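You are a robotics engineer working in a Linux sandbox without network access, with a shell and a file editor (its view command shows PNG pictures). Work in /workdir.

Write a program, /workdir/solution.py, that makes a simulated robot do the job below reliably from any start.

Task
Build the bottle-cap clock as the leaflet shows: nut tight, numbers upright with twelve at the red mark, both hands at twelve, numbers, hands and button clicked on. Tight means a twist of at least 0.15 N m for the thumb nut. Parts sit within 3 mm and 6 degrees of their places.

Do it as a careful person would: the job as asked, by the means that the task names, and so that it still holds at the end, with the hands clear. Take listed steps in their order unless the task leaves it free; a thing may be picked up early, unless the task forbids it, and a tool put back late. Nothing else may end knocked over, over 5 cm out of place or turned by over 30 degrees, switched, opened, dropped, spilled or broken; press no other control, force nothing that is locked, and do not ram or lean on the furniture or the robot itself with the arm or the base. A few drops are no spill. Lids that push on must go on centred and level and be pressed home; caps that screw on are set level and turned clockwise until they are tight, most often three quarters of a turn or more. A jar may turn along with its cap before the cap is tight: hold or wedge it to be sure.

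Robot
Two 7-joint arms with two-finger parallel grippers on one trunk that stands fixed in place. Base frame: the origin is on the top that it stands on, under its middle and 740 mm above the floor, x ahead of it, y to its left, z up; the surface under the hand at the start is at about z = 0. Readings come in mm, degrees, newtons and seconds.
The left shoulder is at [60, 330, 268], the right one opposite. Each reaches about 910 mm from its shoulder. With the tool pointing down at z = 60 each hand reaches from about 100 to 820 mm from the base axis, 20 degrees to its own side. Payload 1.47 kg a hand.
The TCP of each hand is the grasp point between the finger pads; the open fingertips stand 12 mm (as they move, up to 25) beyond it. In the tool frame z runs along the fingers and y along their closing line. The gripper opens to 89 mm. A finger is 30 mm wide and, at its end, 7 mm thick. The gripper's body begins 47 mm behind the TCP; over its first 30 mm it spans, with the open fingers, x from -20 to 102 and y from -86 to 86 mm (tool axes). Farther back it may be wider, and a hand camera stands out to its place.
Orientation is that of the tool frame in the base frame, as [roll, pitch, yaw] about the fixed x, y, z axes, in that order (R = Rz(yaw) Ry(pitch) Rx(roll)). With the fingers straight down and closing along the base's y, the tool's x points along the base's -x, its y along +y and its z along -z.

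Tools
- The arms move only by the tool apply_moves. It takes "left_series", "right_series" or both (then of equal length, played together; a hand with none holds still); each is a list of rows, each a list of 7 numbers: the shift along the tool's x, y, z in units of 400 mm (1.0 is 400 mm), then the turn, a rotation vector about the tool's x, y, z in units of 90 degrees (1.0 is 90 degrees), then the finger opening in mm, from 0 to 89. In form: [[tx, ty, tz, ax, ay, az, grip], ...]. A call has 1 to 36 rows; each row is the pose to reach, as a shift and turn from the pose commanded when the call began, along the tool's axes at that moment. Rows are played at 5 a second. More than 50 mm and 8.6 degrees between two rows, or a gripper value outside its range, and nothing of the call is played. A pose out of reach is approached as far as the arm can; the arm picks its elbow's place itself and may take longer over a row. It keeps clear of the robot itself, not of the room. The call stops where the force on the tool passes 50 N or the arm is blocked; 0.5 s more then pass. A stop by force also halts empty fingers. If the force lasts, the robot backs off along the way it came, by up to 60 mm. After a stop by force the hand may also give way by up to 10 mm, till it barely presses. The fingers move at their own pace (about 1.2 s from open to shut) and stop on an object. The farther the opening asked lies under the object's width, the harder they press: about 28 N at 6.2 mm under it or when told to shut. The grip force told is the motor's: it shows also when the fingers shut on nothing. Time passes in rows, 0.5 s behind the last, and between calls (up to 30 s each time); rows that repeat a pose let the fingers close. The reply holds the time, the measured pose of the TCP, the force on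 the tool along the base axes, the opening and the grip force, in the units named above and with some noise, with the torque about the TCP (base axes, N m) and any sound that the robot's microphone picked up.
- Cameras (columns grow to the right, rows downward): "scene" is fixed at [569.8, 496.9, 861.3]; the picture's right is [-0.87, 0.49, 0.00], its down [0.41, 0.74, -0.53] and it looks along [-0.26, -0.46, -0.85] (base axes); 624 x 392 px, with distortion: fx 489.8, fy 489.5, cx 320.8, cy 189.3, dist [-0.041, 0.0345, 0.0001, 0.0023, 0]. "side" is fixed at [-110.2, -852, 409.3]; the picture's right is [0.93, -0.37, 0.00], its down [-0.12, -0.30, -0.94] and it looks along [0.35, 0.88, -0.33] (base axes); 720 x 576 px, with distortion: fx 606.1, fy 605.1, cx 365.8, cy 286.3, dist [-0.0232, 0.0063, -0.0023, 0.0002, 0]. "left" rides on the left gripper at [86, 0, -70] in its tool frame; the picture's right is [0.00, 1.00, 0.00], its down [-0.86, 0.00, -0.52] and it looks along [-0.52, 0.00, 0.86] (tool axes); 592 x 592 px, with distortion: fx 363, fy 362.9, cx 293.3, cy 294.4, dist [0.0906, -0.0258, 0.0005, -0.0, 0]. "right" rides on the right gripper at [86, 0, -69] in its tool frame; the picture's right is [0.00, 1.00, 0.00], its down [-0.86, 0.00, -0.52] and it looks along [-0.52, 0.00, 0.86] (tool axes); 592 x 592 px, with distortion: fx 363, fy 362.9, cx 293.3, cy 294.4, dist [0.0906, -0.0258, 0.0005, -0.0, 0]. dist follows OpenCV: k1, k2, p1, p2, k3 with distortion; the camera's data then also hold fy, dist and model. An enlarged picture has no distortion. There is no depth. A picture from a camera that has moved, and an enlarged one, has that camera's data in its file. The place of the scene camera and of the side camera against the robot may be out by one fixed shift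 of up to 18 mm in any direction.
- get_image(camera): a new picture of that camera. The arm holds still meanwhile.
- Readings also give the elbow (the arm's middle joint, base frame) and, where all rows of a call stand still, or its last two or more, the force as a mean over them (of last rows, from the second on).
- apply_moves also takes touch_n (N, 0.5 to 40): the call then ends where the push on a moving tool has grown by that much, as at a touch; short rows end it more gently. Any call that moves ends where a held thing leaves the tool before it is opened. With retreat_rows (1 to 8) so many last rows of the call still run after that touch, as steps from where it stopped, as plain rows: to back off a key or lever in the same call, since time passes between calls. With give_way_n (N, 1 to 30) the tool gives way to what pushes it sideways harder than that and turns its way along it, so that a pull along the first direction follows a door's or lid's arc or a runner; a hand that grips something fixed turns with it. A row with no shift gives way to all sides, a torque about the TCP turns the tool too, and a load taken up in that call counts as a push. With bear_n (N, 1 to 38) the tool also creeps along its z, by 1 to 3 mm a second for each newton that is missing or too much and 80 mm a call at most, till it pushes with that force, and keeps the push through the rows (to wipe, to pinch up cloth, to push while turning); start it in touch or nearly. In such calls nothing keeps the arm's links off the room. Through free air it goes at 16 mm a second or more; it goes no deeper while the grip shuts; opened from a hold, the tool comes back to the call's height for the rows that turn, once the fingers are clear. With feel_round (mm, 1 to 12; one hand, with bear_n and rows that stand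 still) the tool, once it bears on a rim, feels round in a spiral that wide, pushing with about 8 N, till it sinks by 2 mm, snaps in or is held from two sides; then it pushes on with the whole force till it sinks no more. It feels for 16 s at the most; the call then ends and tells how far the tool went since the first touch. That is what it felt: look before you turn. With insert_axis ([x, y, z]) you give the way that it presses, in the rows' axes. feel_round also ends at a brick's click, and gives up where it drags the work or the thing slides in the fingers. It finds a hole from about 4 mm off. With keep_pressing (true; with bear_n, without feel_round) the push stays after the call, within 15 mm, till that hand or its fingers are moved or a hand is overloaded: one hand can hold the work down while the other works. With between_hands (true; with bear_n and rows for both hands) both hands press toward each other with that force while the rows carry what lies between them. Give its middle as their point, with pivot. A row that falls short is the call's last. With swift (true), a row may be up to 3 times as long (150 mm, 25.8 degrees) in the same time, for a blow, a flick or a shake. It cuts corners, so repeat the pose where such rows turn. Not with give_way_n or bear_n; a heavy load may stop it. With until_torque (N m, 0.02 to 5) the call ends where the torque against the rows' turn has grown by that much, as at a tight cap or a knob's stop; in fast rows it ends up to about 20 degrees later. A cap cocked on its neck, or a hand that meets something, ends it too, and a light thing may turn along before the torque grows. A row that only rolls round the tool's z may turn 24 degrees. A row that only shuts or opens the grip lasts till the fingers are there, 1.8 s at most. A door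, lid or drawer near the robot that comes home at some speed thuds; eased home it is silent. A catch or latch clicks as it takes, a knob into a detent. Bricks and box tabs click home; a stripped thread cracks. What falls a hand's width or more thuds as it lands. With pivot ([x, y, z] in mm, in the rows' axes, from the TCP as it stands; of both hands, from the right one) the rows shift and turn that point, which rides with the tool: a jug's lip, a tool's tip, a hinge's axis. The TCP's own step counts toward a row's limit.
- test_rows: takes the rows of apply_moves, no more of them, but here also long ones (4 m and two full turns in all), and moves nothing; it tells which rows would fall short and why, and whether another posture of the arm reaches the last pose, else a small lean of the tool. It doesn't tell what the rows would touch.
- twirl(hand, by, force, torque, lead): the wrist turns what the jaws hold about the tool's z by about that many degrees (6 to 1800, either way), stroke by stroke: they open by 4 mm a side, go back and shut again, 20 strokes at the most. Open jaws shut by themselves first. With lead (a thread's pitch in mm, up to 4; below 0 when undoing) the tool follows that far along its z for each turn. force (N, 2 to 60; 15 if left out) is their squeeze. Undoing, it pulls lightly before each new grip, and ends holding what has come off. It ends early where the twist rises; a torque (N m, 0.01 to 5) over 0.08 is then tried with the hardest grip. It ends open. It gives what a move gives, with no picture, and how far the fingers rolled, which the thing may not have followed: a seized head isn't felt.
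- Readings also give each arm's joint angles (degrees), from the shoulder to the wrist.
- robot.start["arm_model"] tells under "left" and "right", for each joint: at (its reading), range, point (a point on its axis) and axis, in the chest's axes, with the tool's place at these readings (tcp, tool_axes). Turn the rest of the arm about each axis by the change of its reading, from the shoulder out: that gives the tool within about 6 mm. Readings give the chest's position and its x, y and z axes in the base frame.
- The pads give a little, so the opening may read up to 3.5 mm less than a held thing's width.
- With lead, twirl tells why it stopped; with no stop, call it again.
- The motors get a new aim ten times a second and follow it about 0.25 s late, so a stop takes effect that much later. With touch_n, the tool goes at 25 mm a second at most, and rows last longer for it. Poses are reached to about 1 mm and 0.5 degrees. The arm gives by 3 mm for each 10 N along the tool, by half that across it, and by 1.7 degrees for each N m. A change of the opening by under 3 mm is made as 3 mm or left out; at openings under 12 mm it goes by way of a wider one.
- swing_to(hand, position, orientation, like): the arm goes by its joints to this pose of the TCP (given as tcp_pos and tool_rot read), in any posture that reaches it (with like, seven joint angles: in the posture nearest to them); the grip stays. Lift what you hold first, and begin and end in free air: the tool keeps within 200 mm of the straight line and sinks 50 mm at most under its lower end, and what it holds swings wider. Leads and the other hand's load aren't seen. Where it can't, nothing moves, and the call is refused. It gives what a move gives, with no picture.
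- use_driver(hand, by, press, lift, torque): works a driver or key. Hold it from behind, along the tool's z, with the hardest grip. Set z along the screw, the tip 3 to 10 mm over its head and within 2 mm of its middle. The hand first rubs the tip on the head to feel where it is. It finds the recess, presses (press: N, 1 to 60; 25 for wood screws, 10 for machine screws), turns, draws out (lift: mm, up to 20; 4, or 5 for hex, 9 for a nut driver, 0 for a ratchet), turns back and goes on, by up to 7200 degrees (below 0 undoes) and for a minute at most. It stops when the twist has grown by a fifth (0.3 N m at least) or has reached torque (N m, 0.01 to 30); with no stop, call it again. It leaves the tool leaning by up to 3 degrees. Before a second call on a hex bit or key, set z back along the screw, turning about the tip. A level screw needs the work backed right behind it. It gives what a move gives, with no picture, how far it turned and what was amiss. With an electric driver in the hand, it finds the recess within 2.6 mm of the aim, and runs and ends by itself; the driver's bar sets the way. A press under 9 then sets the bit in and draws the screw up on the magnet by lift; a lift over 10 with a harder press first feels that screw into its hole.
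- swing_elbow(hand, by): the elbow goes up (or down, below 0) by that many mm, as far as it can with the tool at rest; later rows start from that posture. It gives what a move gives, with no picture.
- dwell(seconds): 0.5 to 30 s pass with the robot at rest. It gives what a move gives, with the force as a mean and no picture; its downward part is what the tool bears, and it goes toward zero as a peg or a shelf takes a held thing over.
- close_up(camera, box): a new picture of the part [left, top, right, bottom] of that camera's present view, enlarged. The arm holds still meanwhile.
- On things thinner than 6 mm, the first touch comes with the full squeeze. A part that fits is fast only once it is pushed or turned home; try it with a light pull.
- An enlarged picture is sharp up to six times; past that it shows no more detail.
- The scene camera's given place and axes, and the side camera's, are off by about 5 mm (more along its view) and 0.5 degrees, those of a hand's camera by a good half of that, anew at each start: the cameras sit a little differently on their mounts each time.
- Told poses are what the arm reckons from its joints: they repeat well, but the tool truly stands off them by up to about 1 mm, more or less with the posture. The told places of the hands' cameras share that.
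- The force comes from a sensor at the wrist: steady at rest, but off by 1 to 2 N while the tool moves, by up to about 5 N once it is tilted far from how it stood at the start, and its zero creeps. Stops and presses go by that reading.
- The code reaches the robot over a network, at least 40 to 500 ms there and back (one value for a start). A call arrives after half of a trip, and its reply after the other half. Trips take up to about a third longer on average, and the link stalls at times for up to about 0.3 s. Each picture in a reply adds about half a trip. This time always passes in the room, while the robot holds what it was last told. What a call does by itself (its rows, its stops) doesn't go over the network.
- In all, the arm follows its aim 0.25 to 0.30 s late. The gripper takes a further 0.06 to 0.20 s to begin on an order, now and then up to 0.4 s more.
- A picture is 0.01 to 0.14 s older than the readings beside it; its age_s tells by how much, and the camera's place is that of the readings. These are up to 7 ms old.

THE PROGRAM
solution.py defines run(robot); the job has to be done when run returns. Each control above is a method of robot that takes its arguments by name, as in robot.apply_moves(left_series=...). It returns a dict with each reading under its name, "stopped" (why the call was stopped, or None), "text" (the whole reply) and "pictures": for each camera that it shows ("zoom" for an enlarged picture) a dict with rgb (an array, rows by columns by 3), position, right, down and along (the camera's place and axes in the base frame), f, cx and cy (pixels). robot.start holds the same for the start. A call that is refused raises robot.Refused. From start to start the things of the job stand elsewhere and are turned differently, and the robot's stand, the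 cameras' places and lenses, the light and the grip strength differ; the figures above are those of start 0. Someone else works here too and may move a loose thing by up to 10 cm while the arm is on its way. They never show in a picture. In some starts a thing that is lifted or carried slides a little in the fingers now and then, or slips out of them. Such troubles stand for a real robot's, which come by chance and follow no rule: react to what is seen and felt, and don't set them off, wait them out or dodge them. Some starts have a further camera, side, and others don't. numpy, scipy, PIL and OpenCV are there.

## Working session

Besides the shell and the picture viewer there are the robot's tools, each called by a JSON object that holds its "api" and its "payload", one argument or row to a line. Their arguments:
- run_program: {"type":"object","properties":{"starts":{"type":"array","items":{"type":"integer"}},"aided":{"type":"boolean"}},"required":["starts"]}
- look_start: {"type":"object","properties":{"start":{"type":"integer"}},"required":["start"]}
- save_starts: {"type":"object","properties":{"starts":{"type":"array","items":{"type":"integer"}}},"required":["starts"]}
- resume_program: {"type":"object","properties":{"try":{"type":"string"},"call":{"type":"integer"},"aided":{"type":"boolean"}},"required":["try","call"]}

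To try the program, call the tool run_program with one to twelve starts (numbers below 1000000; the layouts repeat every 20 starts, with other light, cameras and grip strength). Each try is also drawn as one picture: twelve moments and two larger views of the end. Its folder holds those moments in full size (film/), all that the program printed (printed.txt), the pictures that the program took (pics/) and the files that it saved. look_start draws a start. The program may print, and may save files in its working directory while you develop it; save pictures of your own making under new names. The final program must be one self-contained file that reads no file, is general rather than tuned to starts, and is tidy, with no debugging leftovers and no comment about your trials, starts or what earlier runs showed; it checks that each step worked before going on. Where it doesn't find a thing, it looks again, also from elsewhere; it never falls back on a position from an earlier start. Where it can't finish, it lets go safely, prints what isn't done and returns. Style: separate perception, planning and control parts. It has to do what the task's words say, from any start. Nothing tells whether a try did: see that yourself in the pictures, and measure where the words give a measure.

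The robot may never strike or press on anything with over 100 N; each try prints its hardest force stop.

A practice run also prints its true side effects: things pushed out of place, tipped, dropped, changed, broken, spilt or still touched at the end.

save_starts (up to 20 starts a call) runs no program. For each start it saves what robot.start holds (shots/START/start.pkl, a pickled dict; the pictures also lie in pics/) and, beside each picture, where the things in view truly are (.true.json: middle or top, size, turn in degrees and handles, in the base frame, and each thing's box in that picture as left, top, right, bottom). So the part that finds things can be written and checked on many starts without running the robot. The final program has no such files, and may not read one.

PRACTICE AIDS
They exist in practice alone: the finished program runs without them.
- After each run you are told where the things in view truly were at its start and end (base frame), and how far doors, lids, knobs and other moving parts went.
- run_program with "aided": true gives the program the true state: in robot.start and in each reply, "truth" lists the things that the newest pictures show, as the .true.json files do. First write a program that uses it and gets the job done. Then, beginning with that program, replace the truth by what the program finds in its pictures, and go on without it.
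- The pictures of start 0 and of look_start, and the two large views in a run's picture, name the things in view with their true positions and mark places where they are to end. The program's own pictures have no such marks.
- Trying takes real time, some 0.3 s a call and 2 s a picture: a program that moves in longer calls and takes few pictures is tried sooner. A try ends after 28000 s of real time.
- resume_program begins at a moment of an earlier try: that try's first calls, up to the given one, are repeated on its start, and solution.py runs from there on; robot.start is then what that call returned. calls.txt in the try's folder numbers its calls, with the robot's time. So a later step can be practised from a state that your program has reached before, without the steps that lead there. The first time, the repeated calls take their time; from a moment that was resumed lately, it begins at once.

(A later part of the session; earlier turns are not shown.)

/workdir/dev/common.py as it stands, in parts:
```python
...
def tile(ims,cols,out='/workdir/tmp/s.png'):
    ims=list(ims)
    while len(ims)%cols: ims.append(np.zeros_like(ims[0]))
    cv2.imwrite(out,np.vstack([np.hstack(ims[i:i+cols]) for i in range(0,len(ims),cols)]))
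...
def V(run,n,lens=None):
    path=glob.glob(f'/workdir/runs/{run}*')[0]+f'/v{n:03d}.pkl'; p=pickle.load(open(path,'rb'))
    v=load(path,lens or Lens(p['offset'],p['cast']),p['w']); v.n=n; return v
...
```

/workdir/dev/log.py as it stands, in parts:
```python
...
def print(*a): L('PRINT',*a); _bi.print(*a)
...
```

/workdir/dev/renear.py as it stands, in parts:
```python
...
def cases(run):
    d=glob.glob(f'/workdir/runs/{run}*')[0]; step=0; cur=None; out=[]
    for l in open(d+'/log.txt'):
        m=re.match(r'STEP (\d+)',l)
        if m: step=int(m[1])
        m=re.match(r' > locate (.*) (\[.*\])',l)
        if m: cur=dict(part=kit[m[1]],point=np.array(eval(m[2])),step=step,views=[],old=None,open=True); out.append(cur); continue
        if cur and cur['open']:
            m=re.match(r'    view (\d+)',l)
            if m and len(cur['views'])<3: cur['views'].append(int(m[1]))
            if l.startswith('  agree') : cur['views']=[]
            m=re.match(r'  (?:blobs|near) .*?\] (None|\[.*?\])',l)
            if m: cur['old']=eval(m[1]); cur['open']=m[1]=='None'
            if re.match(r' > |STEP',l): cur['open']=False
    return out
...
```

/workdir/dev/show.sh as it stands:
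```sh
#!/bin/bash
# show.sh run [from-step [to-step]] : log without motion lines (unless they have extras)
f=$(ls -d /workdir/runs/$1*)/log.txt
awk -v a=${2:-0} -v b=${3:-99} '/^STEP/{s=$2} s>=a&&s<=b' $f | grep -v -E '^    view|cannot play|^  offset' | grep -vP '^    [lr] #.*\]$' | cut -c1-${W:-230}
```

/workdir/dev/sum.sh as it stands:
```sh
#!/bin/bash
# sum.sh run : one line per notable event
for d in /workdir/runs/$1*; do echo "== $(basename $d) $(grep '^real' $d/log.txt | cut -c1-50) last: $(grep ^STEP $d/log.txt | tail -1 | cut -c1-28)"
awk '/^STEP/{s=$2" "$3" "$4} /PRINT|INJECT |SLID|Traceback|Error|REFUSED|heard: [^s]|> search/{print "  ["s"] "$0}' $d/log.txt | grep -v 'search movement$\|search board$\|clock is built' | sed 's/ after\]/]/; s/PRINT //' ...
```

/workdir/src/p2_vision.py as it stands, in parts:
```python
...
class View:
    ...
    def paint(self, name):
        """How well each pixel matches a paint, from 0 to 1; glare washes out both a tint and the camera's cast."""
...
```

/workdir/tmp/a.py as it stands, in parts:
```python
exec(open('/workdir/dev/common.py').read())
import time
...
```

{"api": "run_program", "payload": {
  "starts": [160,161,162,164,165,167,169,172,174,176,178,179]
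}}

```text
start 160: the program ran to its end; ended at 2270 s after 1250 calls; force stops 0; side effects: none; picture: runs/059_start160/film.png
truly, at the start (base frame, mm): clock movement middle [99.0, 153.0, 29.0], turned -100.0 degrees; clock face board middle [394.0, 296.0, 42.0], turned -98.0 degrees; steel washer middle [445.0, -140.0, 21.0], turned -90.0 degrees; number cap middle [184.0, -188.0, 26.0], turned -58.0 degrees; number cap middle [202.0, -236.0, 26.0], turned -95.0 degrees; number cap middle [220.0, -285.0, 26.0], turned -65.0 degrees; number cap middle [238.0, -334.0, 26.0], turned -40.0 degrees; number cap middle [233.0, -169.0, 26.0], turned -80.0 degrees; number cap middle [251.0, -218.0, 26.0], turned -52.0 degrees; number cap middle [269.0, -267.0, 26.0], turned -102.0 degrees; number cap middle [287.0, -316.0, 26.0], turned -62.0 degrees; number cap middle [281.0, -151.0, 26.0], turned -85.0 degrees; number cap middle [300.0, -200.0, 26.0], turned -46.0 degrees; number cap middle [318.0, -249.0, 26.0], turned -76.0 degrees; number cap middle [336.0, -297.0, 26.0], turned -35.0 degrees; thumb nut middle [525.0, -51.0, 5.0], turned -140.0 degrees
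truly, at the end (base frame, mm): clock face board middle [344.0, 49.0, 35.0], turned -90.0 degrees; steel washer middle [344.0, 49.0, 34.0], turned -52.0 degrees; number cap middle [273.0, 90.0, 40.0], turned -90.0 degrees; number cap middle [385.0, -22.0, 40.0], turned -90.0 degrees; number cap middle [415.0, 90.0, 40.0], turned -90.0 degrees; number cap middle [303.0, -22.0, 40.0], turned -90.0 degrees; number cap middle [344.0, 131.0, 40.0], turned -90.0 degrees; number cap middle [426.0, 49.0, 40.0], turned -90.0 degrees; number cap middle [273.0, 8.0, 40.0], turned -90.0 degrees; number cap middle [415.0, 8.0, 40.0], turned -90.0 degrees; number cap middle [344.0, -33.0, 40.0], turned -90.0 degrees; number cap middle [385.0, 120.0, 40.0], turned -90.0 degrees; number cap middle [262.0, 49.0, 40.0], turned -90.0 degrees; number cap middle [303.0, 120.0, 40.0], turned -90.0 degrees; thumb nut middle [344.0, 50.0, 39.0], turned 157.0 degrees; hour hand middle [364.0, 50.0, 51.0], turned -90.0 degrees
Setback: INJECTED drop.
Setback: the cap 10 catches above its seat.
Setback: INJECTED drop.
Setback: INJECTED drop.
Setback: INJECTED drop.
Setback: INJECTED drop.
The clock is built.

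start 161: the program ran to its end; ended at 2154 s after 1174 calls; force stops 0; side effects: none; picture: runs/059_start161/film.png
truly, at the start (base frame, mm): clock movement middle [188.0, 215.0, 29.0], turned 120.0 degrees; clock face board middle [396.0, 296.0, 42.0], turned -64.0 degrees; steel washer middle [419.0, -177.0, 21.0], turned -93.0 degrees; number cap middle [202.0, -202.0, 26.0], turned -75.0 degrees; number cap middle [205.0, -254.0, 26.0], turned -112.0 degrees; number cap middle [209.0, -306.0, 26.0], turned -82.0 degrees; number cap middle [212.0, -358.0, 26.0], turned -57.0 degrees; number cap middle [254.0, -199.0, 26.0], turned -97.0 degrees; number cap middle [257.0, -251.0, 26.0], turned -69.0 degrees; number cap middle [260.0, -303.0, 26.0], turned -119.0 degrees; number cap middle [264.0, -355.0, 26.0], turned -79.0 degrees; number cap middle [306.0, -196.0, 26.0], turned -102.0 degrees; number cap middle [309.0, -248.0, 26.0], turned -63.0 degrees; number cap middle [312.0, -300.0, 26.0], turned -93.0 degrees; number cap middle [315.0, -352.0, 26.0], turned -52.0 degrees; thumb nut middle [478.0, -215.0, 15.0], turned -102.0 degrees
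truly, at the end (base frame, mm): clock movement middle [357.0, 0.0, 41.0], turned -91.0 degrees; clock face board middle [345.0, -1.0, 35.0], turned -90.0 degrees; steel washer middle [345.0, 0.0, 34.0], turned -49.0 degrees; number cap middle [274.0, 40.0, 40.0], turned -90.0 degrees; number cap middle [386.0, -72.0, 40.0], turned -90.0 degrees; number cap middle [416.0, 40.0, 40.0], turned -90.0 degrees; number cap middle [304.0, -72.0, 40.0], turned -90.0 degrees; number cap middle [345.0, 81.0, 40.0], turned -90.0 degrees; number cap middle [427.0, -1.0, 40.0], turned -90.0 degrees; number cap middle [274.0, -42.0, 40.0], turned -90.0 degrees; number cap middle [416.0, -42.0, 40.0], turned -90.0 degrees; number cap middle [345.0, -83.0, 40.0], turned -90.0 degrees; number cap middle [386.0, 70.0, 40.0], turned -90.0 degrees; number cap middle [263.0, -1.0, 40.0], turned -89.0 degrees; number cap middle [304.0, 70.0, 40.0], turned -90.0 degrees; thumb nut middle [345.0, 0.0, 39.0], turned -83.0 degrees
Setback: INJECTED drop.
Setback: the cap 2 is not in the fingers; they read 14.8 mm.
Setback: INJECTED drop.
Setback: the right arm was stopped in row 3 (right hand): the held thing left the tool.
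Setback: INJECTED drop.
Setback: INJECTED drop.
Setback: the hour hand is no longer where it was.
Setback: INJECTED drop.
The clock is built.

start 162: the program ran to its end; ended at 2674 s after 1402 calls; force stops 0; side effects: none; picture: runs/059_start162/film.png
truly, at the start (base frame, mm): clock movement middle [140.0, 148.0, 29.0], turned 24.0 degrees; clock face board middle [326.0, 283.0, 42.0], turned -89.0 degrees; steel washer middle [411.0, -169.0, 21.0], turned -89.0 degrees; number cap middle [164.0, -215.0, 26.0], turned -62.0 degrees; number cap middle [178.0, -265.0, 26.0], turned -99.0 degrees; number cap middle [193.0, -315.0, 26.0], turned -69.0 degrees; number cap middle [207.0, -365.0, 26.0], turned -44.0 degrees; number cap middle [214.0, -201.0, 26.0], turned -84.0 degrees; number cap middle [228.0, -251.0, 26.0], turned -56.0 degrees; number cap middle [243.0, -301.0, 26.0], turned -106.0 degrees; number cap middle [257.0, -351.0, 26.0], turned -66.0 degrees; number cap middle [264.0, -186.0, 26.0], turned -89.0 degrees; number cap middle [278.0, -236.0, 26.0], turned -50.0 degrees; number cap middle [293.0, -286.0, 26.0], turned -80.0 degrees; number cap middle [307.0, -336.0, 26.0], turned -39.0 degrees; thumb nut middle [477.0, -228.0, 15.0], turned 104.0 degrees
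truly, at the end (base frame, mm): clock movement middle [357.0, 0.0, 41.0], turned -91.0 degrees; clock face board middle [345.0, -1.0, 35.0], turned -90.0 degrees; steel washer middle [345.0, -1.0, 34.0], turned -52.0 degrees; number cap middle [274.0, 40.0, 40.0], turned -90.0 degrees; number cap middle [386.0, -72.0, 40.0], turned -90.0 degrees; number cap middle [416.0, 40.0, 40.0], turned -90.0 degrees; number cap middle [304.0, -72.0, 40.0], turned -88.0 degrees; number cap middle [345.0, 81.0, 40.0], turned -90.0 degrees; number cap middle [427.0, -1.0, 40.0], turned -90.0 degrees; number cap middle [274.0, -42.0, 40.0], turned -90.0 degrees; number cap middle [416.0, -42.0, 40.0], turned -90.0 degrees; number cap middle [345.0, -83.0, 40.0], turned -90.0 degrees; number cap middle [386.0, 70.0, 40.0], turned -90.0 degrees; number cap middle [263.0, -1.0, 40.0], turned -90.0 degrees; number cap middle [304.0, 70.0, 40.0], turned -90.0 degrees; thumb nut middle [345.0, 0.0, 39.0], turned 100.0 degrees
Setback: INJECTED drop.
Setback: INJECTED drop.
Setback: the right arm was stopped in row 3 (right hand): the held thing left the tool.
Setback: INJECTED drop.
Setback: INJECTED drop.
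Setback: INJECTED drop.
Setback: INJECTED drop.
Setback: INJECTED drop.
    ,  1.        ]]), array([[ 0.8660254,  0.5      ,  0.       ,  0.       ],
       [-0.5      ,  0.8660254,  0.       ,  0.       ],
       [ 0.       ,  0.       ,  1.       ,  0.       ],
       [ 0.       ,  0.       ,  0.       ,  1.       ]]), array([[ 0.96592583,  0.25881905,  0.        ,  0.        ],
       [-0.25881905,  0.96592583,  0.        ,  0.        ],
       [ 0.        ,  0.        ,  1.        ,  0.        ],
       [ 0.        ,  0.        ,  0.        ,  1.        ]])], cost=0.0, graze=0.0, by_corners=False)], period=360.0, painted=2, topple=35.0, number=0, label=None)

start 164: the program ran to its end; ended at 1902 s after 1231 calls; force stops 0; side effects: none; picture: runs/059_start164/film.png
truly, at the start (base frame, mm): clock movement middle [117.0, 48.0, 29.0], turned -154.0 degrees; clock face board middle [401.0, 387.0, 42.0], turned -114.0 degrees; steel washer middle [457.0, -112.0, 21.0], turned -81.0 degrees; number cap middle [156.0, -54.0, 26.0], turned -82.0 degrees; number cap middle [152.0, -106.0, 26.0], turned -119.0 degrees; number cap middle [149.0, -158.0, 26.0], turned -89.0 degrees; number cap middle [145.0, -210.0, 26.0], turned -64.0 degrees; number cap middle [207.0, -57.0, 26.0], turned -104.0 degrees; number cap middle [204.0, -109.0, 26.0], turned -76.0 degrees; number cap middle [201.0, -161.0, 26.0], turned -126.0 degrees; number cap middle [197.0, -213.0, 26.0], turned -86.0 degrees; number cap middle [259.0, -61.0, 26.0], turned -109.0 degrees; number cap middle [256.0, -113.0, 26.0], turned -70.0 degrees; number cap middle [252.0, -164.0, 26.0], turned -100.0 degrees; number cap middle [249.0, -216.0, 26.0], turned -59.0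 degrees; thumb nut middle [520.0, -152.0, 15.0], turned -174.0 degrees
truly, at the end (base frame, mm): clock movement middle [357.0, 100.0, 41.0], turned -91.0 degrees; clock face board middle [345.0, 99.0, 35.0], turned -90.0 degrees; steel washer middle [345.0, 99.0, 34.0], turned -67.0 degrees; number cap middle [274.0, 140.0, 40.0], turned -90.0 degrees; number cap middle [386.0, 28.0, 40.0], turned -90.0 degrees; number cap middle [416.0, 140.0, 40.0], turned -90.0 degrees; number cap middle [304.0, 28.0, 40.0], turned -90.0 degrees; number cap middle [345.0, 181.0, 40.0], turned -90.0 degrees; number cap middle [427.0, 99.0, 40.0], turned -90.0 degrees; number cap middle [274.0, 58.0, 40.0], turned -90.0 degrees; number cap middle [416.0, 58.0, 40.0], turned -90.0 degrees; number cap middle [345.0, 17.0, 40.0], turned -89.0 degrees; number cap middle [386.0, 170.0, 40.0], turned -90.0 degrees; number cap middle [263.0, 99.0, 40.0], turned -90.0 degrees; number cap middle [304.0, 170.0, 40.0], turned -90.0 degrees; thumb nut middle [345.0, 100.0, 39.0], turned -168.0 degrees
Setback: INJECTED drop.
Setback: INJECTED drop.
Setback: INJECTED drop.
Setback: INJECTED drop.
Setback: INJECTED drop.
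The clock is built.

start 165: the program ran to its end; ended at 2195 s after 1269 calls; force stops 0; side effects: none; picture: runs/059_start165/film.png
truly, at the start (base frame, mm): clock movement middle [160.0, 28.0, 29.0], turned 6.0 degrees; clock face board middle [370.0, 182.0, 42.0], turned -103.0 degrees; steel washer middle [408.0, -218.0, 21.0], turned -86.0 degrees; number cap middle [205.0, -221.0, 26.0], turned -85.0 degrees; number cap middle [199.0, -273.0, 26.0], turned -122.0 degrees; number cap middle [193.0, -325.0, 26.0], turned -92.0 degrees; number cap middle [186.0, -376.0, 26.0], turned -67.0 degrees; number cap middle [257.0, -228.0, 26.0], turned -107.0 degrees; number cap middle [251.0, -279.0, 26.0], turned -79.0 degrees; number cap middle [244.0, -331.0, 26.0], turned -129.0 degrees; number cap middle [238.0, -383.0, 26.0], turned -89.0 degrees; number cap middle [309.0, -234.0, 26.0], turned -112.0 degrees; number cap middle [302.0, -286.0, 26.0], turned -73.0 degrees; number cap middle [296.0, -337.0, 26.0], turned -103.0 degrees; number cap middle [289.0, -389.0, 26.0], turned -62.0 degrees; thumb nut middle [477.0, -280.0, 15.0], turned 73.0 degrees
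truly, at the end (base frame, mm): clock movement middle [357.0, -51.0, 41.0], turned -90.0 degrees; clock face board middle [345.0, -51.0, 35.0], turned -90.0 degrees; steel washer middle [345.0, -51.0, 34.0], turned -68.0 degrees; number cap middle [274.0, -10.0, 40.0], turned -91.0 degrees; number cap middle [387.0, -122.0, 40.0], turned -90.0 degrees; number cap middle [416.0, -10.0, 40.0], turned -90.0 degrees; number cap middle [305.0, -122.0, 40.0], turned -91.0 degrees; number cap middle [345.0, 31.0, 40.0], turned -90.0 degrees; number cap middle [427.0, -51.0, 40.0], turned -90.0 degrees; number cap middle [274.0, -92.0, 40.0], turned -90.0 degrees; number cap middle [417.0, -92.0, 40.0], turned -90.0 degrees; number cap middle [346.0, -133.0, 40.0], turned -90.0 degrees; number cap middle [386.0, 20.0, 40.0], turned -90.0 degrees; number cap middle [263.0, -51.0, 40.0], turned -90.0 degrees; number cap middle [304.0, 20.0, 40.0], turned -90.0 degrees; thumb nut middle [345.0, -51.0, 39.0], turned 97.0 degrees
Setback: INJECTED drop.
Setback: INJECTED drop.
Setback: INJECTED drop.
Setback: INJECTED drop.
Setback: INJECTED drop.
Setback: the fingers cannot get at the hour hand.
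Setback: the fingers cannot get at the hour hand.
Setback: the fingers cannot get at the hour hand.
Setback: the fingers cannot get at the hour hand.
Setback: the fingers cannot get at the hour hand.
Setback: the fingers cannot get at the hour hand.
Setback: the fingers cannot get at the hour hand.
Setback: INJECTED drop.
    ,  1.        ]]), array([[ 0.8660254,  0.5      ,  0.       ,  0.       ],
       [-0.5      ,  0.8660254,  0.       ,  0.       ],
       [ 0.       ,  0.       ,  1.       ,  0.       ],
       [ 0.       ,  0.       ,  0.       ,  1.       ]]), array([[ 0.96592583,  0.25881905,  0.        ,  0.        ],
       [-0.25881905,  0.96592583,  0.        ,  0.        ],
       [ 0.        ,  0.        ,  1.        ,  0.        ],
       [ 0.        ,  0.        ,  0.        ,  1.        ]])], cost=0.0, graze=0.0, by_corners=False)], period=360.0, painted=2, topple=35.0, number=0, label=None)

start 167: the program ran to its end; ended at 2711 s after 1650 calls; force stops 0; side effects: none; picture: runs/059_start167/film.png
truly, at the start (base frame, mm): clock movement middle [107.0, -107.0, 29.0], turned -5.0 degrees; clock face board middle [379.0, -72.0, 42.0], turned -94.0 degrees; steel washer middle [414.0, -515.0, 21.0], turned -91.0 degrees; number cap middle [201.0, -483.0, 26.0], turned -117.0 degrees; number cap middle [168.0, -523.0, 26.0], turned -154.0 degrees; number cap middle [136.0, -564.0, 26.0], turned -124.0 degrees; number cap middle [103.0, -605.0, 26.0], turned -99.0 degrees; number cap middle [241.0, -515.0, 26.0], turned -139.0 degrees; number cap middle [209.0, -556.0, 26.0], turned -111.0 degrees; number cap middle [176.0, -596.0, 26.0], turned -161.0 degrees; number cap middle [144.0, -637.0, 26.0], turned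 -121.0 degrees; number cap middle [282.0, -547.0, 26.0], turned -144.0 degrees; number cap middle [249.0, -588.0, 26.0], turned -105.0 degrees; number cap middle [217.0, -629.0, 26.0], turned -135.0 degrees; number cap middle [185.0, -669.0, 26.0], turned -94.0 degrees; thumb nut middle [466.0, -539.0, 15.0], turned -161.0 degrees
truly, at the end (base frame, mm): clock movement middle [366.0, -310.0, 46.0], turned -96.0 degrees; clock face board middle [353.0, -309.0, 40.0], turned -95.0 degrees; steel washer middle [354.0, -308.0, 39.0], turned -58.0 degrees; number cap middle [286.0, -262.0, 45.0], turned -96.0 degrees; number cap middle [388.0, -383.0, 45.0], turned -95.0 degrees; number cap middle [428.0, -275.0, 45.0], turned -95.0 degrees; number cap middle [306.0, -376.0, 45.0], turned -95.0 degrees; number cap middle [361.0, -227.0, 45.0], turned -95.0 degrees; number cap middle [435.0, -317.0, 45.0], turned -96.0 degrees; number cap middle [279.0, -343.0, 45.0], turned -96.0 degrees; number cap middle [420.0, -356.0, 45.0], turned -95.0 degrees; number cap middle [346.0, -391.0, 45.0], turned -95.0 degrees; number cap middle [401.0, -242.0, 45.0], turned -95.0 degrees; number cap middle [272.0, -301.0, 45.0], turned -95.0 degrees; number cap middle [319.0, -235.0, 45.0], turned -95.0 degrees; thumb nut middle [354.0, -309.0, 44.0], turned -146.0 degrees
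Setback: the nut is no longer where it was.
Setback: INJECTED drop.
Setback: INJECTED drop.
Setback: INJECTED drop.
Setback: INJECTED drop.
Setback: INJECTED drop.
Setback: INJECTED drop.
Setback: INJECTED drop.
Setback: the board does not show where it was.
Setback: the fingers met something on their way to the minute hand.
Setback: the fingers met something on their way to the minute hand.
Setback: the fingers met something on their way to the minute hand.
Setback: the fingers met something on their way to the minute hand.
Setback: the fingers met something on their way to the minute hand.
Setback: the fingers met something on their way to the minute hand.
Setback: INJECTED drop.
Setback: the board does not show where it was.
Setback: the board does not show where it was.
Setback: the board does not show where it was.
Setback: the board does not show where it was.
Setback: the board does not show where it was.
Setback: the board does not show where it was.
Setback: the board does not show where it was.
Setback: the board does not show where it was.
Setback: the board does not show where it was.
Setback: the board does not show where it was.
Setback: the board does not show where it was.
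Setback: the board does not show where it was.
Setback: the board does not show where it was.
Setback: the board does not show where it was.
Setback: the board does not show where it was.
Giving up: a step failed 8 times.
Not fitted: minute hand, button.

start 169: the program ran to its end; ended at 1544 s after 943 calls; force stops 0; side effects: none; picture: runs/059_start169/film.png
truly, at the start (base frame, mm): clock movement middle [215.0, 521.0, 29.0], turned 102.0 degrees; clock face board middle [426.0, 433.0, 42.0], turned -75.0 degrees; steel washer middle [390.0, -43.0, 21.0], turned -76.0 degrees; number cap middle [104.0, -4.0, 26.0], turned -47.0 degrees; number cap middle [130.0, -49.0, 26.0], turned -84.0 degrees; number cap middle [157.0, -94.0, 26.0], turned -54.0 degrees; number cap middle [184.0, -138.0, 26.0], turned -29.0 degrees; number cap middle [148.0, 22.0, 26.0], turned -69.0 degrees; number cap middle [175.0, -22.0, 26.0], turned -41.0 degrees; number cap middle [202.0, -67.0, 26.0], turned -91.0 degrees; number cap middle [228.0, -112.0, 26.0], turned -51.0 degrees; number cap middle [193.0, 49.0, 26.0], turned -74.0 degrees; number cap middle [220.0, 4.0, 26.0], turned -35.0 degrees; number cap middle [246.0, -40.0, 26.0], turned -65.0 degrees; number cap middle [273.0, -85.0, 26.0], turned -24.0 degrees; thumb nut middle [532.0, 87.0, 5.0], turned 167.0 degrees
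truly, at the end (base frame, mm): clock movement middle [357.0, 200.0, 41.0], turned -91.0 degrees; clock face board middle [344.0, 200.0, 35.0], turned -90.0 degrees; steel washer middle [344.0, 200.0, 34.0], turned -51.0 degrees; number cap middle [273.0, 241.0, 40.0], turned -90.0 degrees; number cap middle [385.0, 129.0, 40.0], turned -90.0 degrees; number cap middle [415.0, 241.0, 40.0], turned -90.0 degrees; number cap middle [303.0, 129.0, 40.0], turned -90.0 degrees; number cap middle [344.0, 282.0, 40.0], turned -90.0 degrees; number cap middle [426.0, 200.0, 40.0], turned -90.0 degrees; number cap middle [273.0, 159.0, 40.0], turned -90.0 degrees; number cap middle [415.0, 159.0, 40.0], turned -90.0 degrees; number cap middle [344.0, 118.0, 40.0], turned -90.0 degrees; number cap middle [385.0, 271.0, 40.0], turned -90.0 degrees; number cap middle [262.0, 200.0, 40.0], turned -90.0 degrees; number cap middle [303.0, 271.0, 40.0], turned -90.0 degrees; thumb nut middle [345.0, 200.0, 39.0], turned -142.0 degrees
Setback: INJECTED drop.
Setback: the left arm was stopped in row 3 (left hand): the held thing left the tool.
The clock is built.

start 172: the program ran to its end; ended at 1998 s after 1213 calls; force stops 0; side effects: none; picture: runs/059_start172/film.png
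truly, at the start (base frame, mm): clock movement middle [161.0, 214.0, 29.0], turned -128.0 degrees; clock face board middle [422.0, 209.0, 42.0], turned -95.0 degrees; steel washer middle [454.0, -190.0, 21.0], turned -84.0 degrees; number cap middle [186.0, -156.0, 26.0], turned -81.0 degrees; number cap middle [183.0, -208.0, 26.0], turned -118.0 degrees; number cap middle [180.0, -260.0, 26.0], turned -88.0 degrees; number cap middle [177.0, -312.0, 26.0], turned -63.0 degrees; number cap middle [238.0, -159.0, 26.0], turned -103.0 degrees; number cap middle [235.0, -211.0, 26.0], turned -75.0 degrees; number cap middle [232.0, -263.0, 26.0], turned -125.0 degrees; number cap middle [229.0, -315.0, 26.0], turned -85.0 degrees; number cap middle [290.0, -162.0, 26.0], turned -108.0 degrees; number cap middle [287.0, -214.0, 26.0], turned -69.0 degrees; number cap middle [284.0, -266.0, 26.0], turned -99.0 degrees; number cap middle [281.0, -318.0, 26.0], turned -58.0 degrees; thumb nut middle [522.0, -243.0, 15.0], turned -103.0 degrees
truly, at the end (base frame, mm): clock movement middle [357.0, 0.0, 41.0], turned -90.0 degrees; clock face board middle [345.0, 1.0, 35.0], turned -90.0 degrees; steel washer middle [345.0, 1.0, 34.0], turned -65.0 degrees; number cap middle [274.0, 42.0, 40.0], turned -90.0 degrees; number cap middle [386.0, -70.0, 40.0], turned -90.0 degrees; number cap middle [416.0, 42.0, 40.0], turned -90.0 degrees; number cap middle [304.0, -70.0, 40.0], turned -90.0 degrees; number cap middle [345.0, 83.0, 40.0], turned -89.0 degrees; number cap middle [427.0, 1.0, 40.0], turned -90.0 degrees; number cap middle [274.0, -40.0, 40.0], turned -90.0 degrees; number cap middle [416.0, -40.0, 40.0], turned -90.0 degrees; number cap middle [345.0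, -81.0, 40.0], turned -90.0 degrees; number cap middle [386.0, 72.0, 40.0], turned -90.0 degrees; number cap middle [263.0, 1.0, 40.0], turned -90.0 degrees; number cap middle [304.0, 72.0, 40.0], turned -91.0 degrees; thumb nut middle [345.0, 0.0, 39.0], turned -53.0 degrees
Setback: INJECTED drop.
Setback: INJECTED drop.
Setback: INJECTED drop.
Setback: INJECTED drop.
Setback: INJECTED drop.
Setback: INJECTED drop.
Setback: INJECTED drop.
Setback: the button is not in the fingers; they read 4.4 mm.
The clock is built.

start 174: the program ran to its end; ended at 2558 s after 1382 calls; force stops 0; side effects: none; picture: runs/059_start174/film.png
truly, at the start (base frame, mm): clock movement middle [175.0, 318.0, 29.0], turned -119.0 degrees; clock face board middle [433.0, 293.0, 42.0], turned -74.0 degrees; steel washer middle [457.0, -120.0, 21.0], turned -88.0 degrees; number cap middle [252.0, -161.0, 26.0], turned -102.0 degrees; number cap middle [231.0, -208.0, 26.0], turned -139.0 degrees; number cap middle [210.0, -256.0, 26.0], turned -109.0 degrees; number cap middle [189.0, -304.0, 26.0], turned -84.0 degrees; number cap middle [300.0, -182.0, 26.0], turned -124.0 degrees; number cap middle [278.0, -230.0, 26.0], turned -96.0 degrees; number cap middle [257.0, -277.0, 26.0], turned -146.0 degrees; number cap middle [236.0, -325.0, 26.0], turned -106.0 degrees; number cap middle [347.0, -203.0, 26.0], turned -129.0 degrees; number cap middle [326.0, -251.0, 26.0], turned -90.0 degrees; number cap middle [305.0, -298.0, 26.0], turned -120.0 degrees; number cap middle [284.0, -346.0, 26.0], turned -79.0 degrees; thumb nut middle [496.0, -136.0, 15.0], turned 167.0 degrees
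truly, at the end (base frame, mm): clock movement middle [357.0, 50.0, 41.0], turned -91.0 degrees; clock face board middle [345.0, 49.0, 35.0], turned -90.0 degrees; steel washer middle [345.0, 50.0, 34.0], turned -53.0 degrees; number cap middle [274.0, 90.0, 40.0], turned -90.0 degrees; number cap middle [387.0, -21.0, 40.0], turned -90.0 degrees; number cap middle [416.0, 91.0, 40.0], turned -90.0 degrees; number cap middle [305.0, -22.0, 40.0], turned -90.0 degrees; number cap middle [345.0, 131.0, 40.0], turned -90.0 degrees; number cap middle [427.0, 50.0, 40.0], turned -90.0 degrees; number cap middle [275.0, 8.0, 40.0], turned -90.0 degrees; number cap middle [417.0, 9.0, 40.0], turned -90.0 degrees; number cap middle [346.0, -33.0, 40.0], turned -89.0 degrees; number cap middle [386.0, 121.0, 40.0], turned -90.0 degrees; number cap middle [263.0, 49.0, 40.0], turned -90.0 degrees; number cap middle [304.0, 120.0, 40.0], turned -90.0 degrees; thumb nut middle [345.0, 50.0, 39.0], turned 133.0 degrees
Setback: INJECTED drop.
Setback: INJECTED drop.
Setback: INJECTED drop.
Setback: INJECTED drop.
Setback: INJECTED drop.
Setback: INJECTED drop.
The clock is built.

start 176: the program ran to its end; ended at 1820 s after 1060 calls; force stops 0; side effects: none; picture: runs/059_start176/film.png
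truly, at the start (base frame, mm): clock movement middle [61.0, 224.0, 29.0], turned -62.0 degrees; clock face board middle [430.0, 442.0, 42.0], turned -71.0 degrees; steel washer middle [444.0, -82.0, 21.0], turned -90.0 degrees; number cap middle [237.0, -83.0, 26.0], turned -97.0 degrees; number cap middle [220.0, -132.0, 26.0], turned -134.0 degrees; number cap middle [203.0, -182.0, 26.0], turned -104.0 degrees; number cap middle [186.0, -231.0, 26.0], turned -79.0 degrees; number cap middle [286.0, -100.0, 26.0], turned -119.0 degrees; number cap middle [269.0, -149.0, 26.0], turned -91.0 degrees; number cap middle [252.0, -198.0, 26.0], turned -141.0 degrees; number cap middle [235.0, -248.0, 26.0], turned -101.0 degrees; number cap middle [335.0, -117.0, 26.0], turned -124.0 degrees; number cap middle [318.0, -166.0, 26.0], turned -85.0 degrees; number cap middle [301.0, -215.0, 26.0], turned -115.0 degrees; number cap middle [284.0, -265.0, 26.0], turned -74.0 degrees; thumb nut middle [575.0, -153.0, 5.0], turned 10.0 degrees
truly, at the end (base frame, mm): clock movement middle [358.0, 99.0, 41.0], turned -90.0 degrees; clock face board middle [345.0, 99.0, 35.0], turned -90.0 degrees; steel washer middle [345.0, 99.0, 34.0], turned -52.0 degrees; number cap middle [274.0, 140.0, 40.0], turned -90.0 degrees; number cap middle [386.0, 28.0, 40.0], turned -90.0 degrees; number cap middle [416.0, 140.0, 40.0], turned -90.0 degrees; number cap middle [304.0, 28.0, 40.0], turned -90.0 degrees; number cap middle [345.0, 181.0, 40.0], turned -90.0 degrees; number cap middle [427.0, 99.0, 40.0], turned -90.0 degrees; number cap middle [274.0, 58.0, 40.0], turned -90.0 degrees; number cap middle [416.0, 58.0, 40.0], turned -90.0 degrees; number cap middle [345.0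, 17.0, 40.0], turned -90.0 degrees; number cap middle [386.0, 170.0, 40.0], turned -90.0 degrees; number cap middle [263.0, 99.0, 40.0], turned -90.0 degrees; number cap middle [304.0, 170.0, 40.0], turned -90.0 degrees; thumb nut middle [346.0, 99.0, 39.0], turned 161.0 degrees
Setback: INJECTED drop.
Setback: INJECTED drop.
Setback: INJECTED drop.
Setback: INJECTED drop.
The clock is built.

start 178: the program ran to its end; ended at 2093 s after 1158 calls; force stops 0; side effects: none; picture: runs/059_start178/film.png
truly, at the start (base frame, mm): clock movement middle [122.0, 27.0, 29.0], turned -28.0 degrees; clock face board middle [413.0, 239.0, 42.0], turned -109.0 degrees; steel washer middle [446.0, -190.0, 21.0], turned -90.0 degrees; number cap middle [231.0, -220.0, 26.0], turned -89.0 degrees; number cap middle [221.0, -271.0, 26.0], turned -126.0 degrees; number cap middle [212.0, -322.0, 26.0], turned -96.0 degrees; number cap middle [202.0, -373.0, 26.0], turned -71.0 degrees; number cap middle [282.0, -229.0, 26.0], turned -111.0 degrees; number cap middle [273.0, -280.0, 26.0], turned -83.0 degrees; number cap middle [263.0, -331.0, 26.0], turned -133.0 degrees; number cap middle [254.0, -383.0, 26.0], turned -93.0 degrees; number cap middle [333.0, -239.0, 26.0], turned -116.0 degrees; number cap middle [324.0, -290.0, 26.0], turned -77.0 degrees; number cap middle [314.0, -341.0, 26.0], turned -107.0 degrees; number cap middle [305.0, -392.0, 26.0], turned -66.0 degrees; thumb nut middle [492.0, -255.0, 15.0], turned -33.0 degrees
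truly, at the end (base frame, mm): clock movement middle [357.0, 0.0, 41.0], turned -91.0 degrees; clock face board middle [345.0, 0.0, 35.0], turned -90.0 degrees; steel washer middle [345.0, 0.0, 34.0], turned -53.0 degrees; number cap middle [275.0, 42.0, 40.0], turned -91.0 degrees; number cap middle [386.0, -71.0, 40.0], turned -90.0 degrees; number cap middle [417.0, 41.0, 40.0], turned -90.0 degrees; number cap middle [304.0, -70.0, 40.0], turned -90.0 degrees; number cap middle [346.0, 82.0, 40.0], turned -90.0 degrees; number cap middle [427.0, 0.0, 40.0], turned -91.0 degrees; number cap middle [274.0, -40.0, 40.0], turned -91.0 degrees; number cap middle [416.0, -41.0, 40.0], turned -91.0 degrees; number cap middle [345.0, -82.0, 40.0], turned -90.0 degrees; number cap middle [387.0, 71.0, 40.0], turned -90.0 degrees; number cap middle [263.0, 1.0, 40.0], turned -90.0 degrees; number cap middle [305.0, 72.0, 40.0], turned -91.0 degrees; thumb nut middle [345.0, 0.0, 39.0], turned -19.0 degrees
Setback: INJECTED drop.
Setback: INJECTED drop.
Setback: INJECTED drop.
Setback: INJECTED drop.
Setback: INJECTED drop.
Setback: INJECTED drop.
Setback: INJECTED drop.
    ,  1.        ]]), array([[ 0.8660254,  0.5      ,  0.       ,  0.       ],
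       [-0.5      ,  0.8660254,  0.       ,  0.       ],
       [ 0.       ,  0.       ,  1.       ,  0.       ],
       [ 0.       ,  0.       ,  0.       ,  1.       ]]), array([[ 0.96592583,  0.25881905,  0.        ,  0.        ],
       [-0.25881905,  0.96592583,  0.        ,  0.        ],
       [ 0.        ,  0.        ,  1.        ,  0.        ],
       [ 0.        ,  0.        ,  0.        ,  1.        ]])], cost=0.0, graze=0.0, by_corners=False)], period=360.0, painted=2, topple=35.0, number=0, label=None)

start 179: the program ran to its end; ended at 1931 s after 1188 calls; force stops 1, the hardest at 50 N; side effects: none; picture: runs/059_start179/film.png
truly, at the start (base frame, mm): clock movement middle [76.0, 137.0, 29.0], turned -49.0 degrees; clock face board middle [371.0, 254.0, 42.0], turned -78.0 degrees; steel washer middle [445.0, -290.0, 21.0], turned -90.0 degrees; number cap middle [193.0, -360.0, 26.0], turned -48.0 degrees; number cap middle [219.0, -405.0, 26.0], turned -85.0 degrees; number cap middle [245.0, -450.0, 26.0], turned -55.0 degrees; number cap middle [271.0, -495.0, 26.0], turned -30.0 degrees; number cap middle [238.0, -334.0, 26.0], turned -70.0 degrees; number cap middle [264.0, -379.0, 26.0], turned -42.0 degrees; number cap middle [290.0, -424.0, 26.0], turned -92.0 degrees; number cap middle [316.0, -469.0, 26.0], turned -52.0 degrees; number cap middle [283.0, -308.0, 26.0], turned -75.0 degrees; number cap middle [309.0, -353.0, 26.0], turned -36.0 degrees; number cap middle [335.0, -398.0, 26.0], turned -66.0 degrees; number cap middle [361.0, -443.0, 26.0], turned -25.0 degrees; thumb nut middle [558.0, -313.0, 5.0], turned -77.0 degrees
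truly, at the end (base frame, mm): clock face board middle [344.0, -101.0, 35.0], turned -90.0 degrees; steel washer middle [344.0, -100.0, 34.0], turned -44.0 degrees; number cap middle [273.0, -60.0, 40.0], turned -90.0 degrees; number cap middle [385.0, -172.0, 40.0], turned -90.0 degrees; number cap middle [415.0, -60.0, 40.0], turned -90.0 degrees; number cap middle [303.0, -172.0, 40.0], turned -90.0 degrees; number cap middle [344.0, -19.0, 40.0], turned -90.0 degrees; number cap middle [426.0, -101.0, 40.0], turned -91.0 degrees; number cap middle [273.0, -142.0, 40.0], turned -90.0 degrees; number cap middle [415.0, -142.0, 40.0], turned -90.0 degrees; number cap middle [344.0, -183.0, 40.0], turned -90.0 degrees; number cap middle [385.0, -30.0, 40.0], turned -91.0 degrees; number cap middle [262.0, -101.0, 40.0], turned -90.0 degrees; number cap middle [303.0, -30.0, 40.0], turned -90.0 degrees; thumb nut middle [345.0, -100.0, 39.0], turned 41.0 degrees; hour hand middle [364.0, -100.0, 51.0], turned -90.0 degrees
Setback: INJECTED drop.
Setback: INJECTED drop.
Setback: INJECTED drop.
Setback: the right arm was stopped in row 3 (right hand): the held thing left the tool.
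Setback: the button is no longer where it was.
Setback: INJECTED drop.
The clock is built.
```

```bash
cd /workdir; N=40 W=150 dev/sum.sh 059 | grep -v "SLID\|> search\|INJECTED"
```

```text
== 059_start160 real 2319.71 calls 1250 views 280 last: STEP 21 new after call 1242 
  [11 cap 4] INJECT cap 4 at [319.15, -73.02, 65.28]
  [13 cap 10] Setback: the cap 10 catches above its seat.
  [15 cap 5] INJECT cap 5 at [264.02, -138.05, 47.89]
  [16 cap 8] INJECT cap 8 at [316.5, -31.54, 64.69]
  [17 cap 11] INJECT cap 11 at [414.01, 28.79, 65.72]
  [19 minute hand] INJECT minute hand at [431.95, -30.08, 63.72]
== 059_start161 real 2235.14 calls 1174 views 264 last: STEP 21 new after call 1166 
  [14 cap 2] INJECT cap 2 at [357.84, -110.05, 65.8]
  [14 cap 2] Setback: the cap 2 is not in the fingers; they read 14.8 mm.
  [15 cap 5] INJECT cap 5 at [260.91, -153.89, 53.66]
  [15 cap 5] Setback: the right arm was stopped in row 3 (right hand): the held thing left the tool.
  [16 cap 8] INJECT cap 8 at [332.82, -109.07, 64.99]
  [17 cap 11] INJECT cap 11 at [397.16, -83.64, 65.65]
  [18 hour hand] Setback: the hour hand is no longer where it was.
  [18 hour hand] INJECT hour hand at [371.92, -9.4, 85.63]
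== 059_start162 real 2495.33 calls 1402 views 331 last: STEP 21 new after call 1398 
  [5 nut] INJECT nut at [360.74, -14.95, 81.73]
  [14 cap 2] INJECT cap 2 at [382.14, -148.47, 53.31]
  [14 cap 2] Setback: the right arm was stopped in row 3 (right hand): the held thing left the tool.
  [15 cap 5] INJECT cap 5 at [295.83, -141.23, 54.06]
  [17 cap 11] INJECT cap 11 at [411.28, -22.01, 66.9]
  [18 hour hand] INJECT hour hand at [380.67, -48.35, 85.57]
  [18 hour hand] SKIPPED hour hand the hour hand is nowhere to be seen
  [19 minute hand] INJECT minute hand at [478.93, -232.55, 41.17]
  [20 button] INJECT button at [376.08, -36.68, 81.9]
  [21 new] Traceback (most recent call last):
  [21 new] KeyError: Part(name='hour hand', shape=<<run_path>.Shape object at 0x7f5a4ef29be0>, pattern=(), front=(), posts=(), paint='black', grips=[G
== 059_start164 real 1973.65 calls 1231 views 248 last: STEP 21 new after call 1223 
  [15 cap 5] INJECT cap 5 at [250.38, -43.45, 53.61]
  [16 cap 8] INJECT cap 8 at [304.27, 170.22, 69.63]
  [17 cap 11] INJECT cap 11 at [208.05, 85.68, 65.28]
  [18 hour hand] INJECT hour hand at [392.43, -41.4, 60.38]
  [20 button] INJECT button at [479.06, -85.99, 46.28]
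== 059_start165 real 2402.39 calls 1269 views 309 last: STEP 21 new after call 1265 
  [14 cap 2] INJECT cap 2 at [379.9, -227.18, 50.55]
  [15 cap 5] INJECT cap 5 at [292.59, -206.96, 52.86]
  [16 cap 8] INJECT cap 8 at [315.47, -73.45, 73.43]
  [17 cap 11] INJECT cap 11 at [397.84, -107.2, 64.34]
  [18 hour hand] INJECT hour hand at [416.16, -184.4, 62.24]
  [18 hour hand] Setback: the fingers cannot get at the hour hand.
  [18 hour hand] Setback: the fingers cannot get at the hour hand.
  [18 hour hand] Setback: the fingers cannot get at the hour hand.
  [18 hour hand] Setback: the fingers cannot get at the hour hand.
  [18 hour hand] Setback: the fingers cannot get at the hour hand.
  [18 hour hand] Setback: the fingers cannot get at the hour hand.
  [18 hour hand] Setback: the fingers cannot get at the hour hand.
  [18 hour hand] SKIPPED hour hand a step failed 8 times
  [20 button] INJECT button at [360.62, -62.45, 82.05]
  [21 new] Traceback (most recent call last):
  [21 new] KeyError: Part(name='hour hand', shape=<<run_path>.Shape object at 0x7f1c02b29be0>, pattern=(), front=(), posts=(), paint='black', grips=[G
== 059_start167 real 2471.74 calls 1650 views 370 last: STEP 21 new after call 1584 
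  [5 nut] Setback: the nut is no longer where it was.
  [5 nut] INJECT nut at [367.83, -333.18, 81.51]
  [11 cap 4] INJECT cap 4 at [303.35, -371.63, 64.73]
  [15 cap 5] INJECT cap 5 at [258.83, -493.8, 49.12]
  [16 cap 8] INJECT cap 8 at [297.05, -382.01, 65.75]
  [17 cap 11] INJECT cap 11 at [361.67, -434.02, 59.4]
  [18 hour hand] INJECT hour hand at [386.84, -334.64, 85.63]
  [19 minute hand] INJECT minute hand at [402.96, -324.1, 87.72]
  [19 minute hand]     r #1021 1858.9 [341.2, -306.4, 110.9, 59.8, 0.2] w 14.0 F [0.1, -0.3, -1.3] heard: thud
  [19 minute hand] Setback: the board does not show where it was.
  [19 minute hand] Setback: the fingers met something on their way to the minute hand.
  [19 minute hand] Setback: the fingers met something on their way to the minute hand.
  [19 minute hand] Setback: the fingers met something on their way to the minute hand.
  [19 minute hand] Setback: the fingers met something on their way to the minute hand.
  [19 minute hand] Setback: the fingers met something on their way to the minute hand.
  [19 minute hand] Setback: the fingers met something on their way to the minute hand.
== 059_start169 real 1668.94 calls 943 views 208 last: STEP 21 new after call 935 r
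  [17 cap 11] INJECT cap 11 at [252.13, 212.21, 63.76]
  [17 cap 11] Setback: the left arm was stopped in row 3 (left hand): the held thing left the tool.
== 059_start172 real 2338.62 calls 1213 views 272 last: STEP 21 new after call 1205 
  [11 cap 4] INJECT cap 4 at [323.87, -218.08, 47.52]
  [13 cap 10] INJECT cap 10 at [376.55, -17.61, 73.98]
  [14 cap 2] INJECT cap 2 at [382.15, -99.76, 53.92]
  [15 cap 5] INJECT cap 5 at [279.35, -151.83, 54.64]
  [17 cap 11] INJECT cap 11 at [406.94, 18.93, 65.84]
  [18 hour hand] INJECT hour hand at [382.11, -28.77, 85.41]
  [20 button] INJECT button at [389.75, -86.33, 65.08]
  [20 button] Setback: the button is not in the fingers; they read 4.4 mm.
== 059_start174 real 2284.19 calls 1382 views 275 last: STEP 21 new after call 1374 
  [5 nut] INJECT nut at [400.4, 2.47, 62.33]
  [14 cap 2] INJECT cap 2 at [400.77, -74.62, 54.04]
  [16 cap 8] INJECT cap 8 at [312.24, 1.32, 64.74]
  [18 hour hand] INJECT hour hand at [429.15, -74.71, 61.61]
  [19 minute hand] INJECT minute hand at [506.32, -243.97, 30.46]
  [20 button] INJECT button at [395.06, -30.15, 65.23]
== 059_start176 real 1886.37 calls 1060 views 236 last: STEP 21 new after call 1052 
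  [11 cap 4] INJECT cap 4 at [290.02, -11.61, 53.38]
  [16 cap 8] INJECT cap 8 at [296.41, 156.93, 65.63]
  [17 cap 11] INJECT cap 11 at [415.64, 142.81, 66.23]
  [18 hour hand] INJECT hour hand at [414.79, 7.63, 63.86]
== 059_start178 real 2104.58 calls 1158 views 260 last: STEP 21 new after call 1154 
  [14 cap 2] INJECT cap 2 at [393.99, -227.1, 37.46]
  [15 cap 5] INJECT cap 5 at [267.13, -62.66, 53.35]
  [16 cap 8] INJECT cap 8 at [259.73, -59.97, 65.12]
  [17 cap 11] INJECT cap 11 at [413.43, -50.4, 65.79]
  [18 hour hand] INJECT hour hand at [436.3, -154.55, 52.25]
  [18 hour hand] SKIPPED hour hand the hour hand is nowhere to be seen
  [19 minute hand] INJECT minute hand at [437.44, -69.12, 64.12]
  [20 button] INJECT button at [451.84, -181.35, 48.09]
  [21 new] Traceback (most recent call last):
  [21 new] KeyError: Part(name='hour hand', shape=<<run_path>.Shape object at 0x7f6725f29be0>, pattern=(), front=(), posts=(), paint='black', grips=[G
== 059_start179 real 2066.23 calls 1188 views 266 last: STEP 21 new after call 1180 
  [14 cap 2] INJECT cap 2 at [362.07, -268.69, 31.8]
  [17 cap 11] INJECT cap 11 at [427.68, -181.25, 64.02]
  [19 minute hand] INJECT minute hand at [434.32, -141.75, 64.37]
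  [19 minute hand] Setback: the right arm was stopped in row 3 (right hand): the held thing left the tool.
  [20 button] Setback: the button is no longer where it was.
  [20 button] INJECT button at [438.65, -245.83, 53.82]
```

```bash
cd /workdir && for r in 162 178; do W=170 dev/show.sh 059_start$r 18 19 | head -24; done; cat > tmp/t1.py <<'E'
exec(open('dev/common.py').read())
import re
ims=[]
for r in ('059_start162','059_start178'):
    t=open(f'runs/{r}/log.txt').read(); t=t[t.index('INJECT hour'):]
    ns=[int(n) for n in re.findall(r'view (\d+)',t)[:5]]
    print(ns)
    for n in ns[:1]:
        v=V(r,n); ims+= [np.clip(v.rgb[:,:,::-1]*1.3,0,255).astype(np.uint8), np.dstack([v.paint('black')*255]*3).astype(np.uint8)]
tile(ims,2)
E
python3 tmp/t1.py
```

```text
STEP 18 hour hand after call 981 real 1997
  plan hour hand L grasp [409.5, -277.9, 36.9, -104.2, 0.0] to [345.6, 0.3, 73.6, 0.1, 0.1] part [345.58, 0.29, 46.4, 0.12, 0.1] room 8.0 hold [0.0, -0.0, 27.23] cpu 0.5
 > measure_shaft
  agree dial [229] [345.19, 0.36, 27.98, 0.22, 0.09] 0.96
  agree shaft [227, 228] [344.72, 0.55, 11.73, -0.25, 0.46] 0.71
 > take hour hand
  refine hour hand v [230] [409.33, -277.66, 9.59, -104.48, 0.0] d [-0.2, -0.24, -0.06, 0.0, 0.0, -0.3] shown 0.99
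 > insert hour hand
INJECT hour hand at [380.67, -48.35, 85.57]
PRINT Setback: INJECTED drop.
 > let_go
 > search hour hand
 > locate hour hand [363.66, -50.94, 36.0]
  near hour hand [236, 237, 238] None shown False cpu 5.05
 > locate hour hand [363.24, -51.89, 36.0]
  near hour hand [244, 245, 246] None shown False cpu 4.87
 > locate hour hand [422.31, -121.21, 14.0]
  near hour hand [247, 248, 249] None shown False cpu 4.08
PRINT SKIPPED hour hand the hour hand is nowhere to be seen
 > let_go
STEP 19 minute hand after call 1103 real 2135
  plan minute hand R grasp [500.1, -437.4, 26.7, -23.3, 0.0] to [345.0, 0.7, 83.3, -179.8, 0.1] part [345.07, 0.65, 56.58, 0.22, 0.09] room 8.0 hold [-0.0, -0.0, 26.73] c
 > measure_shaft
  agree dial [269] [345.34, 0.5, 27.78, 0.35, 0.16] 0.95
STEP 18 hour hand after call 793 real 1656
  plan hour hand R grasp [440.6, -290.4, 36.7, -90.4, 0.0] to [345.4, 0.8, 72.6, -0.3, 0.2] part [345.38, 0.76, 46.33, -0.33, 0.16] room 8.0 hold [0.0, -0.0, 26.23] cpu 0
 > measure_shaft
  agree dial [177] [345.82, 0.08, 27.76, -0.24, 0.02] 0.95
  agree shaft [175, 176] [346.07, -0.83, 11.2, -1.38, 0.88] 0.7
 > take hour hand
  refine hour hand v [178] [440.57, -290.49, 10.21, -90.4, 0.0] d [0.07, 0.01, -0.26, 0.0, 0.0, -0.03] shown 1.0
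 > insert hour hand
INJECT hour hand at [436.3, -154.55, 52.25]
PRINT Setback: INJECTED drop.
 > let_go
 > search hour hand
 > locate hour hand [440.04, -143.23, 4.0]
  near hour hand [184, 185, 186] None shown False cpu 4.04
 > locate hour hand [437.36, -144.8, 4.0]
  near hour hand [192, 193, 194] None shown False cpu 4.3
 > locate hour hand [269.13, 118.9, 18.0]
  near hour hand [195, 196, 197] None shown False cpu 4.24
 > locate hour hand [424.81, -480.31, 14.0]
  near hour hand [203, 204, 205] None shown False cpu 3.54
 > locate hour hand [420.33, -480.86, 16.0]
  near hour hand [211, 212, 213] None shown False cpu 3.55
 > locate hour hand [413.35, -242.62, 12.0]
  near hour hand [217, 218, 219] None shown False cpu 3.74
[231, 232, 233, 234, 235]
[179, 180, 181, 182, 183]
```

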